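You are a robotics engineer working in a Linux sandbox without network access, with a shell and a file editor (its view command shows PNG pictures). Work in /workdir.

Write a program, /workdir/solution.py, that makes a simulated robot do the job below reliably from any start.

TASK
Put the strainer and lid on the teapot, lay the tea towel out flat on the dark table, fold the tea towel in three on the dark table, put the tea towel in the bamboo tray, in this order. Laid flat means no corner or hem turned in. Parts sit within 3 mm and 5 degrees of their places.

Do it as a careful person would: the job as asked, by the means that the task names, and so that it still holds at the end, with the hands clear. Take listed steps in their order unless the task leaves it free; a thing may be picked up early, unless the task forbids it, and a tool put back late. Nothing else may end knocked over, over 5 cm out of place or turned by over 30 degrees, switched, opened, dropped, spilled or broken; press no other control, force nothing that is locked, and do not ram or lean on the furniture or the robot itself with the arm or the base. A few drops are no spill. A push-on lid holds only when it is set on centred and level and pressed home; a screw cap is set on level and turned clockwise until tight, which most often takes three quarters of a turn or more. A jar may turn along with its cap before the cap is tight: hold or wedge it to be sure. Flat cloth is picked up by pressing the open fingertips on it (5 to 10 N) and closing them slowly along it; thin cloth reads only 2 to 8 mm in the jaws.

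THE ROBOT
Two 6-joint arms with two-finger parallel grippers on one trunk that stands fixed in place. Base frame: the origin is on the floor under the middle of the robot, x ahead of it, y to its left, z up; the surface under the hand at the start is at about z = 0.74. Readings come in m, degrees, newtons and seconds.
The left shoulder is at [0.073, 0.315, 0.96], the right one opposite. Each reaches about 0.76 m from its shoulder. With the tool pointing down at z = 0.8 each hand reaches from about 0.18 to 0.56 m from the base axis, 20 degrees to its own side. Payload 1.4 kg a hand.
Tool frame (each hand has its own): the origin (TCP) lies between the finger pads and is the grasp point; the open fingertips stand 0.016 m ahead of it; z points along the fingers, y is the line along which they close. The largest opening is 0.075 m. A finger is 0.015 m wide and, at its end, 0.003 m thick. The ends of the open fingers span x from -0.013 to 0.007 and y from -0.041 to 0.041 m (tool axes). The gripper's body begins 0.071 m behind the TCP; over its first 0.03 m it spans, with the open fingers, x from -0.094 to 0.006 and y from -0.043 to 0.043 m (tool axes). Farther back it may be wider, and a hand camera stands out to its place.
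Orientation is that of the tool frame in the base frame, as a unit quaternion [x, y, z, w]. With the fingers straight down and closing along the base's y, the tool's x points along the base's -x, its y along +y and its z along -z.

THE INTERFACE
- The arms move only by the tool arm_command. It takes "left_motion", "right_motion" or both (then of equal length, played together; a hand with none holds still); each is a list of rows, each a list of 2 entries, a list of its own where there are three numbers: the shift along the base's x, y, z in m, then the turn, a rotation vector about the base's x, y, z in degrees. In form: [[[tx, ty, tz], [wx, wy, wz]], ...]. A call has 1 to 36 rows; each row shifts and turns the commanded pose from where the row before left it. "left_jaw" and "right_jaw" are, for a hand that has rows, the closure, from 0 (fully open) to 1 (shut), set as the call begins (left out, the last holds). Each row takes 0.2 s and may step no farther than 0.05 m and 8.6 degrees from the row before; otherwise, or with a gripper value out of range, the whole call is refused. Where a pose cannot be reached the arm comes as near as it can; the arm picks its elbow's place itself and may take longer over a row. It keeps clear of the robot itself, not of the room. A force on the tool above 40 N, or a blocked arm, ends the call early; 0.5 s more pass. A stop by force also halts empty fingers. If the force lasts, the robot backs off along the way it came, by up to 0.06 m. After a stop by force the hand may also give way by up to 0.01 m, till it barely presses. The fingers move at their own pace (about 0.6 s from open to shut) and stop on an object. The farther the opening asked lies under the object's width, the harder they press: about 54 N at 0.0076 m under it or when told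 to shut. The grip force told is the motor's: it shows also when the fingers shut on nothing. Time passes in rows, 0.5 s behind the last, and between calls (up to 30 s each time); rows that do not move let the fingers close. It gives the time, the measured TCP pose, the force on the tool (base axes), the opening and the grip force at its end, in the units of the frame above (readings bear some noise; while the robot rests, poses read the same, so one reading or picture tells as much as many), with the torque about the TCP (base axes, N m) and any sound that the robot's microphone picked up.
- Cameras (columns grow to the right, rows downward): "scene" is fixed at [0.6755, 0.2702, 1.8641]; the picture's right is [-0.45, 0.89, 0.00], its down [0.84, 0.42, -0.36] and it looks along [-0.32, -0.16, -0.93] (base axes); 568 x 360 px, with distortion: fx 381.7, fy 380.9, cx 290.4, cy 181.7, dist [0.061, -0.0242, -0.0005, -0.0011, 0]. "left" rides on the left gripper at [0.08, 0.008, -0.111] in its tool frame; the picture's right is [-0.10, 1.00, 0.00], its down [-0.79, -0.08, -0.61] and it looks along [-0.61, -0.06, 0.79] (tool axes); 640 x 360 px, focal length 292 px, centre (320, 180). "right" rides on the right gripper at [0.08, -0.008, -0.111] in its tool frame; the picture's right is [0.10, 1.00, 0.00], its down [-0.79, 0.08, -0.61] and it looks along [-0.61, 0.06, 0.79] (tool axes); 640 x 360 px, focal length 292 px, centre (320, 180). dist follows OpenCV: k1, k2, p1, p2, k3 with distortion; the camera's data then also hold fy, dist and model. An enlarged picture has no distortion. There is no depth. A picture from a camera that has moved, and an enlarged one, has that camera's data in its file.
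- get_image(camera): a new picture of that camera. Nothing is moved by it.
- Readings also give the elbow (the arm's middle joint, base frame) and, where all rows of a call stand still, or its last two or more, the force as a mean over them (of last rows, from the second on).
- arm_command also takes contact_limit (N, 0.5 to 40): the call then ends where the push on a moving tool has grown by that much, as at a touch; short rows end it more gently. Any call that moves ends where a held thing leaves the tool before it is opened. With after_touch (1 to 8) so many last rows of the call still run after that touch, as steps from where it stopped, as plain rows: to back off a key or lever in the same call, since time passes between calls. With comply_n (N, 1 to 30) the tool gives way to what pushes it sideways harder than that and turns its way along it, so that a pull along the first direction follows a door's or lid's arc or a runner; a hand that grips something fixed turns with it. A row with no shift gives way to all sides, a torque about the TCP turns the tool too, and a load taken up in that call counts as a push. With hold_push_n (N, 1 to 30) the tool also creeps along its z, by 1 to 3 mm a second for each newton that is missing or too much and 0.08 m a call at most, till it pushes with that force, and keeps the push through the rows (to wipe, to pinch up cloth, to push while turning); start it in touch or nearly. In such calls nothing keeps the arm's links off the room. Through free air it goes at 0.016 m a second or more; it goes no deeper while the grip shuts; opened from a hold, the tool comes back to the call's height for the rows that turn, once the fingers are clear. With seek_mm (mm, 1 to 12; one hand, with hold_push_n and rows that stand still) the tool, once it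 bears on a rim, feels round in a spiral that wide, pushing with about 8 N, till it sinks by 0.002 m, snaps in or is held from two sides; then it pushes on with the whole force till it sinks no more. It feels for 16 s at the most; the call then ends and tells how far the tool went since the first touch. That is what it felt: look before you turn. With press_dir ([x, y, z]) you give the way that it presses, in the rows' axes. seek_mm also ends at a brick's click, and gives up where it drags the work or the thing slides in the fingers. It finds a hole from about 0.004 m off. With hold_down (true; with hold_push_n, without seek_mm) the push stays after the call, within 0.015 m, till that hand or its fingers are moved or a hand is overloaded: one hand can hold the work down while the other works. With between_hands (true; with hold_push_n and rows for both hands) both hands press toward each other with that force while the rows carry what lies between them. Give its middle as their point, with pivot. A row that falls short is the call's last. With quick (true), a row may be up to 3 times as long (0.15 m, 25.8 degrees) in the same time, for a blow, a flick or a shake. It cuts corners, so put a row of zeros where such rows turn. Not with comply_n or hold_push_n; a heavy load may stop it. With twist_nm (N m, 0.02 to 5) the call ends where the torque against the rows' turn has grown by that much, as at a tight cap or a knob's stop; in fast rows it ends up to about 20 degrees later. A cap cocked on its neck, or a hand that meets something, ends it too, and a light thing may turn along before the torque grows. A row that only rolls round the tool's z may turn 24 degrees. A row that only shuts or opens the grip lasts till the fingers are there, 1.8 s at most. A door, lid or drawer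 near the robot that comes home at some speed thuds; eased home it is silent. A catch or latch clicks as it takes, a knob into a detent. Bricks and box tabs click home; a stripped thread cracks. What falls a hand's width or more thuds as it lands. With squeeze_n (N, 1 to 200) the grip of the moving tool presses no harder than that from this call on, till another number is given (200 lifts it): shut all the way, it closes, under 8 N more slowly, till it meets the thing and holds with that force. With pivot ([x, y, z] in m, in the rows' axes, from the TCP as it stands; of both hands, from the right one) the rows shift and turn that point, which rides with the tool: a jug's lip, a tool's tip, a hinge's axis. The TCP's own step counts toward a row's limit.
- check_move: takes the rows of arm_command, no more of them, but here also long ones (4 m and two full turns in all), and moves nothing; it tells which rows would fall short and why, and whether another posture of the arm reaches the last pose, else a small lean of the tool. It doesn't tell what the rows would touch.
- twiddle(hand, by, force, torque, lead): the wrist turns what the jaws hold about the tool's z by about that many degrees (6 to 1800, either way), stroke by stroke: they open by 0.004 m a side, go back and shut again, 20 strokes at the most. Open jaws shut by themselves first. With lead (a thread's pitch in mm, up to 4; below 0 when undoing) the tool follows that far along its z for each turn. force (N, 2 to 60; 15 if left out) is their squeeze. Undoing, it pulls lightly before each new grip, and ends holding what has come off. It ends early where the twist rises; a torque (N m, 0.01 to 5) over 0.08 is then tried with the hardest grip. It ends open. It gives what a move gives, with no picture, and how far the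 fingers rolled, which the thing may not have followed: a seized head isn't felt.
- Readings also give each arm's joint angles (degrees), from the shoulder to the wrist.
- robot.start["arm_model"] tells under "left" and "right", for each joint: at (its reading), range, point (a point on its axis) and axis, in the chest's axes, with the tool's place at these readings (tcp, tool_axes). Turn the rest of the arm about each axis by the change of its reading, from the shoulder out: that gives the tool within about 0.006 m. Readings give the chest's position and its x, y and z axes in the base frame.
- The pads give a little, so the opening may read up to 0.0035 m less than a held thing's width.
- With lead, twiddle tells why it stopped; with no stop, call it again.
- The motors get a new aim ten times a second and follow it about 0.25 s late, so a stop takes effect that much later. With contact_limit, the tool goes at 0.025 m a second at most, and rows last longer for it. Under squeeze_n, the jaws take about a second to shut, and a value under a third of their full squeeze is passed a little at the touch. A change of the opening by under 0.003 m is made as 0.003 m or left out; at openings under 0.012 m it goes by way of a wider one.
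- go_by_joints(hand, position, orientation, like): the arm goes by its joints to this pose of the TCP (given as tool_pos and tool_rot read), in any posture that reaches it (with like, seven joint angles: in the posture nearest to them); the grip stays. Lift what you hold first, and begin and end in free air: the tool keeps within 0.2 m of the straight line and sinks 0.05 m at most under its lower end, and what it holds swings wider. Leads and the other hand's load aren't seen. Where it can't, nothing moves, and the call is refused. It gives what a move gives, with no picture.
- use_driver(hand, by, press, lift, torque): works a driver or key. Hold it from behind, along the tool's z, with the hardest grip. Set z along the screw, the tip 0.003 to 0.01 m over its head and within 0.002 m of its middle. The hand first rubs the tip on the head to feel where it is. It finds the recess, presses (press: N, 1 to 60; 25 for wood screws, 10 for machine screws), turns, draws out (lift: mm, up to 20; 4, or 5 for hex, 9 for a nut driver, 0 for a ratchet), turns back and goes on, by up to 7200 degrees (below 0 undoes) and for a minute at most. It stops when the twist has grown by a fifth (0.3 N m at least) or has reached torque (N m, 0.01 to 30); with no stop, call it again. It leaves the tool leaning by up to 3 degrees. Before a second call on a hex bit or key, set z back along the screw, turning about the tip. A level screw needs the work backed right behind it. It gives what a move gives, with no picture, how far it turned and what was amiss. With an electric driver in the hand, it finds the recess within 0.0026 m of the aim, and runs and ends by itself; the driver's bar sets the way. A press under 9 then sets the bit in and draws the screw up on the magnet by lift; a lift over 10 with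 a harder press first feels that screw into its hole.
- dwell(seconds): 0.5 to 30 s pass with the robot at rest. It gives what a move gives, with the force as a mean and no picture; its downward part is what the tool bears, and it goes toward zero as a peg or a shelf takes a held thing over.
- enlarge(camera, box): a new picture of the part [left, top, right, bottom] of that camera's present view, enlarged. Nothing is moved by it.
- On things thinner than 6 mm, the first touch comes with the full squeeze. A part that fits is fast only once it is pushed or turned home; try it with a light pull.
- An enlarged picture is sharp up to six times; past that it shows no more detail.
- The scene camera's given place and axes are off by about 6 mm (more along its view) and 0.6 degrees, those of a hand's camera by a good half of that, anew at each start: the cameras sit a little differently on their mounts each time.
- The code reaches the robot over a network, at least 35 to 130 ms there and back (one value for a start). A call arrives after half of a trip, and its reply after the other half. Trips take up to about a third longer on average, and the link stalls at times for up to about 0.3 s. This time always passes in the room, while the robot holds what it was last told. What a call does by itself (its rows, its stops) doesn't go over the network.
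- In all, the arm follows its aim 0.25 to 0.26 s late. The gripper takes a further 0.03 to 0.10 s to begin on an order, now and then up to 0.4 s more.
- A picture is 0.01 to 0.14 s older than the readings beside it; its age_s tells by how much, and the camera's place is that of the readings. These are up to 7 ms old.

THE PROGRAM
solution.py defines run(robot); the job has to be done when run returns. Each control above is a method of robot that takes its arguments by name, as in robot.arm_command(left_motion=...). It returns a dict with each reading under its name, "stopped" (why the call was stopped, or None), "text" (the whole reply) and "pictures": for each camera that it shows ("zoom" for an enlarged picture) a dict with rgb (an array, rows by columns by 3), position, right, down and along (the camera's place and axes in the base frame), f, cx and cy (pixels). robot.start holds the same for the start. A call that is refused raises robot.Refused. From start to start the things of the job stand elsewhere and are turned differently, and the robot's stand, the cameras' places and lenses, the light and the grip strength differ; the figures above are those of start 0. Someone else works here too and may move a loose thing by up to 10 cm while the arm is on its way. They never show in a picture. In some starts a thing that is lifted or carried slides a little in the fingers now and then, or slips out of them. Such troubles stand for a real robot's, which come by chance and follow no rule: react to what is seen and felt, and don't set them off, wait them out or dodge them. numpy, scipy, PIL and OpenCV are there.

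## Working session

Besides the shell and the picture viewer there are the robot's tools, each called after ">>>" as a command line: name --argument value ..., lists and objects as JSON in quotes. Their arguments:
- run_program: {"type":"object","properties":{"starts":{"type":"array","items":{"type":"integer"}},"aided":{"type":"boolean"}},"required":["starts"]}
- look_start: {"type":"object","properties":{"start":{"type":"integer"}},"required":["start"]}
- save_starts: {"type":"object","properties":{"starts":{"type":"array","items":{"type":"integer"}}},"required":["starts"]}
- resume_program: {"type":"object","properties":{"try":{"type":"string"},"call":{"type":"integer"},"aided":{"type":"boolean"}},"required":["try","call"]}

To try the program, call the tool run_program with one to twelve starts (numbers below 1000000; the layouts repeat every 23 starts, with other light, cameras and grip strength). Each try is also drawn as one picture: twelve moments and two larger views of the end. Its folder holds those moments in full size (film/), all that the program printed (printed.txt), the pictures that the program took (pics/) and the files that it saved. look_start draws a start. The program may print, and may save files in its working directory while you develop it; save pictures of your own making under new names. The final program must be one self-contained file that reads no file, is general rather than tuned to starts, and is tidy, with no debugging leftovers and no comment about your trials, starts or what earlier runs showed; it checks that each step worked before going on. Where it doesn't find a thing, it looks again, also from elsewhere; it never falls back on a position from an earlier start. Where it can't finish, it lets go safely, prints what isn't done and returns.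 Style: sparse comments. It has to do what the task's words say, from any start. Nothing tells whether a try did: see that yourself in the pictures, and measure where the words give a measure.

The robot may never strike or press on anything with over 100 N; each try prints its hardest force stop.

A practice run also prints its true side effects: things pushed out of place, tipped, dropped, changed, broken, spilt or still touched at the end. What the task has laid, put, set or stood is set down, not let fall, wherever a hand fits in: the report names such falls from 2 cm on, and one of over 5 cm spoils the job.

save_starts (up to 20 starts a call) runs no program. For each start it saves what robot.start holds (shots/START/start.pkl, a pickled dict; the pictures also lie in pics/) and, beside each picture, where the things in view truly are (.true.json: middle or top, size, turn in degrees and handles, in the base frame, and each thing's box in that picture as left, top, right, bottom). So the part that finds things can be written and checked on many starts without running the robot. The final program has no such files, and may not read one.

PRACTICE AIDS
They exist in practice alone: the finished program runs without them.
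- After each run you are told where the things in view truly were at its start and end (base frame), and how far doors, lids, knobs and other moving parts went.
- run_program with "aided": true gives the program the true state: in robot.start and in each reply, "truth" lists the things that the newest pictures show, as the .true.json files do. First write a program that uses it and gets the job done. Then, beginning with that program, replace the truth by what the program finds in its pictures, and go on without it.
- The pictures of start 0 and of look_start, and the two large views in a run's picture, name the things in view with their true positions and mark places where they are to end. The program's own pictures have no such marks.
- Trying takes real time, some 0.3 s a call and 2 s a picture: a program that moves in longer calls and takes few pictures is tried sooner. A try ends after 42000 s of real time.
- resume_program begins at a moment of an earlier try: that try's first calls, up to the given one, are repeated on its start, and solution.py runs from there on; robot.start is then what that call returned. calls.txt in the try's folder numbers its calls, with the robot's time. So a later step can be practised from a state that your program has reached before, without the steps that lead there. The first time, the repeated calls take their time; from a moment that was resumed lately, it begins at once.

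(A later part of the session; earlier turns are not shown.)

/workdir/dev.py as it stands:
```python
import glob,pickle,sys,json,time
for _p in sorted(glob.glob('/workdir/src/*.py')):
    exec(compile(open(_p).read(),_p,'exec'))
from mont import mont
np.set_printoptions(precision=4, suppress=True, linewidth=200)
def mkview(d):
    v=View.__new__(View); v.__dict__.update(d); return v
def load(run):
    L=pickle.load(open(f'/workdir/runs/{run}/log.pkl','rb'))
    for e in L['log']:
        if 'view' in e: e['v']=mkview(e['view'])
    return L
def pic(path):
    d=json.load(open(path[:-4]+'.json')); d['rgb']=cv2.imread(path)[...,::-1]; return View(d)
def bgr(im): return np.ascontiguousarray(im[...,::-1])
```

```bash
cd /workdir; ls; ls src; wc -l src/* solution.py; cat build.py
```

```text
build.py
dev.py
ed.py
exp
lg.sh
mont.py
pics
runs
sheet.py
shots
solution.py
src
start0
t1.py
t10.py
t100.py
t101.py
t102.py
t103.py
t104.py
t105.py
t106.py
t107.py
t108.py
t109.py
t11.py
t110.py
t111.py
t112.py
t113.py
t114.py
t115.py
t116.py
t117.py
t118.py
t119.py
t12.py
t120.py
t121.py
t122.py
t123.py
t124.py
t125.py
t126.py
t127.py
t128.py
t129.py
t13.py
t130.py
t131.py
t132.py
t133.py
t134.py
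t135.py
t136.py
t137.py
t138.py
t14.py
t15.py
t16.py
t17.py
t18.py
t19.py
t2.py
t20.py
t21.py
t22.py
t23.py
t24.py
t25.py
t26.py
t27.py
t28.py
t29.py
t3.py
t30.py
t31.py
t32.py
t33.py
t34.py
t35.py
t36.py
t37.py
t38.py
t39.py
t4.py
t40.py
t41.py
t42.py
t43.py
t44.py
t45.py
t46.py
t47.py
t48.py
t49.py
t5.py
t50.py
t51.py
t52.py
t53.py
t54.py
t55.py
t56.py
t57.py
t58.py
t59.py
t6.py
t60.py
t61.py
t62.py
t63.py
t64.py
t65.py
t66.py
t67.py
t68.py
t69.py
t7.py
t70.py
t71.py
t72.py
t73.py
t74.py
t75.py
t76.py
t77.py
t78.py
t79.py
t8.py
t80.py
t81.py
t82.py
t83.py
t84.py
t85.py
t86.py
t87.py
t88.py
t89.py
t9.py
t90.py
t91.py
t92.py
t93.py
t94.py
t95.py
t96.py
t97.py
t98.py
t99.py
t_ik.py
tags.py
tmp
a_base.py
b_see.py
c_rig.py
d_room.py
e_round.py
e_shape.py
f_teapot.py
f_towel.py
z_run.py
   211 src/a_base.py
   208 src/b_see.py
   190 src/c_rig.py
   227 src/d_room.py
   135 src/e_round.py
   185 src/e_shape.py
   327 src/f_teapot.py
   554 src/f_towel.py
    31 src/z_run.py
  2068 solution.py
  4136 total
import sys,glob
files=sorted(glob.glob('src/*.py'))+(['exp/_dev.py']+sys.argv[1:] if len(sys.argv)>1 else [])
open('solution.py','w').write(''.join(open(f).read() for f in files))
compile(open('solution.py').read(),'solution.py','exec')
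```

```bash
cd /workdir; cat exp/_iron.py; cat exp/e35.py; cat t137.py; cat t134.py
```

```text
def fresh(robot,start):
    st=_pk.load(open(f'/workdir/shots/{start}/start.pkl','rb'))
    class P:
        def __getattr__(s,n): return st if n=='start' else getattr(robot,n)
    rig=Rig(P()); rig.call('dwell',seconds=0.5); rig.settle()
    room=Room(); planner=Planner(rig,room); room.loose=set(); room.pot_top=TABLE+.1
    look_round(rig,room); rig.calibrate()
    return Towel(rig,room,planner)
def square(s,p,i):
    dark=s.grid.place(np.argwhere((s.dye>.8)&s.mask)); dark=dark[norm(dark-p-.03*i)<.04]
    first=dark[np.argsort(dark@i)[10]]; sq=dark[norm(dark-first-.008*i)<.02].mean(0)
    return sq,((sq-s.outline[norm(s.outline-sq)<.05])@i).max()
def state(T):
    s=T.find(); c=np.array(_last()['truth']['own_corners']); R=[(*square(s,p,i),i) for p,i in s.frame()]
    print('REACH',[round(1000*r[1]) for r in R],'z',[round(1000*(c[norm(c[:,:2]-r[0]).argmin(),2]-TABLE)) for r in R],'true reach',[round(1000*(r[0]-c[norm(c[:,:2]-r[0]).argmin(),:2])@r[2]) for r in R])
    return R
def stroke(T,sq,i,secs,force,high=.005,out=.023):
    rig=T.rig; hand=min(HANDS,key=lambda h:T.reach(h,sq)); rot=T.planner.grips({hand:(sq,i,1)})[0][hand]
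    def pose(a,z,f=0):
        pos=at(sq-a*i,TABLE+z)-TIP*rot[:,2]; return pos-rig.arms[hand].give(pos,rot,f*UP),rot
    T.planner.travel({hand:(at(sq,T.HOVER),rot)},jaws={hand:.95}); rig.sight(hand)
    rig.move({hand:[pose(-.005,.03)]},step=.04); rig.settle([hand])
    rig.move({hand:[pose(-.005,high)]},step=.008); rig.settle([hand]); rep(rig,'low',[hand]); keep(rig,'handa',rig.look(hand,[160,90,480,270]))
    rig.move({hand:[pose(out,high)]},step=.006); rep(rig,'out',[hand]); keep(rig,'handb',rig.look(hand,[160,90,480,270]))
    rig.move({hand:[pose(out,-.006,force)]},step=.005); rig.call('dwell',seconds=secs); rep(rig,'held',[hand]); keep(rig,'handc',rig.look(hand,[160,90,480,270]))
    rig.settle([hand]); rig.shift({hand:.04*UP}); keep(rig,'handd',rig.look(hand,[160,90,480,270]))
def _exp(robot):
    T=fresh(robot,454)
    for secs,force,high in ((.5,6,.009),(3,6,.009),(8,6,.009),(20,6,.009)):
        sq,r,i=state(T)[2]
        print('STROKE',secs,force,sq,i); stroke(T,sq,i,secs,force,high)
    state(T)
run=guarded(_exp)
from dev import *
st=pickle.load(open('shots/454/start.pkl','rb'))
class P:
    start=st
rig=Rig(P()); room=Room(); room.near,room.far,room.ends=.285,.885,np.array([-.7,.5]); room.tray=(np.array([.51,-.6]),np.array([1.,0]),np.array([.19,.12])); room.pot=np.array([.5,.6]); room.loose=set()
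pl=Planner(rig,room); h='left'; arm=rig.arms[h]
A=[(side,lean,spin) for side in (-30,-15,0,15,30) for lean in range(0,80,4) for spin in range(-180,180,15)]
rots=np.array([tool(side,lean)@turn([0,0,spin]) for side,lean,spin in A])
for R in np.arange(.56,.76,.015):
    tip=at(arm.base+R*heading(-15),TABLE+.004); r=turn([0,0,-15])@rots
    q,c=pl.strain(h,tip,r); k=c.argmin(); pos=tip-TIP*r[k][:,2]; body=pos+pl.BODY[:,:3]@r[k].T
    print(f'{R:.3f} cost {c[k]:.2f}',A[k],'margin %.1f'%arm.margin(pos,r[k])[1],'gap %.3f'%(body[:,2]-TABLE-pl.BODY[:,3]).min(),q[k].round())
# reach of each corner tip beyond its dark square, in all near-flat looks
from t125 import *
from multiprocessing import Pool
import pickle
def reach(s,p,i):
    dark=s.grid.place(np.argwhere((s.dye>.8)&s.mask)); dark=dark[norm(dark-p-.03*i)<.04]
    if len(dark)<20: return 0,0
    first=dark[np.argsort(dark@i)[10]]; sq=dark[norm(dark-first-.008*i)<.02].mean(0)
    o=s.outline[norm(s.outline-sq)<.05]; return ((sq-o)@i).max(), 0
def job(run):
    out=[]
    try: Ls=looks(run)
    except Exception: return out
    for n,v in Ls:
        s=shape(v)
        if s.area>.112 and s.flat():
            for k,(p,i) in enumerate(s.frame()):
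                if not v.shows(np.array([at(p,TABLE)]),6).all(): continue
                out.append((reach(s,p,i)[0],run[-3:],n,k,bgr(v.sample(v.rgb,Grid(p+.025*i-.04,p+.025*i+.04,.0006).points(TABLE+.003)))[:132,:132].copy()))
    return out
if __name__=='__main__':
    runs=sorted(sum((glob.glob(f'runs/{r}_start*') for r in ('043','044','070','087','088')),[]))
    R=sorted(sum(Pool(8).map(job,runs),[]),key=lambda r:r[0]); print(len(R),len({(r[1],r[2]) for r in R}),np.round(1000*np.percentile([r[0] for r in R],[2,5,10,20,50,90]),1))
    ims=[]
    for r,run,n,k,im in R[:40]: cv2.putText(im,f'{run}.{n}.{k} {1000*r:.0f}',(2,12),0,0.42,(0,255,255),1); ims.append(im)
    N=10; cv2.imwrite('tmp/m.png',np.vstack([np.hstack((ims[i:i+N]+[0*ims[0]]*N)[:N]) for i in range(0,len(ims),N)]))
```

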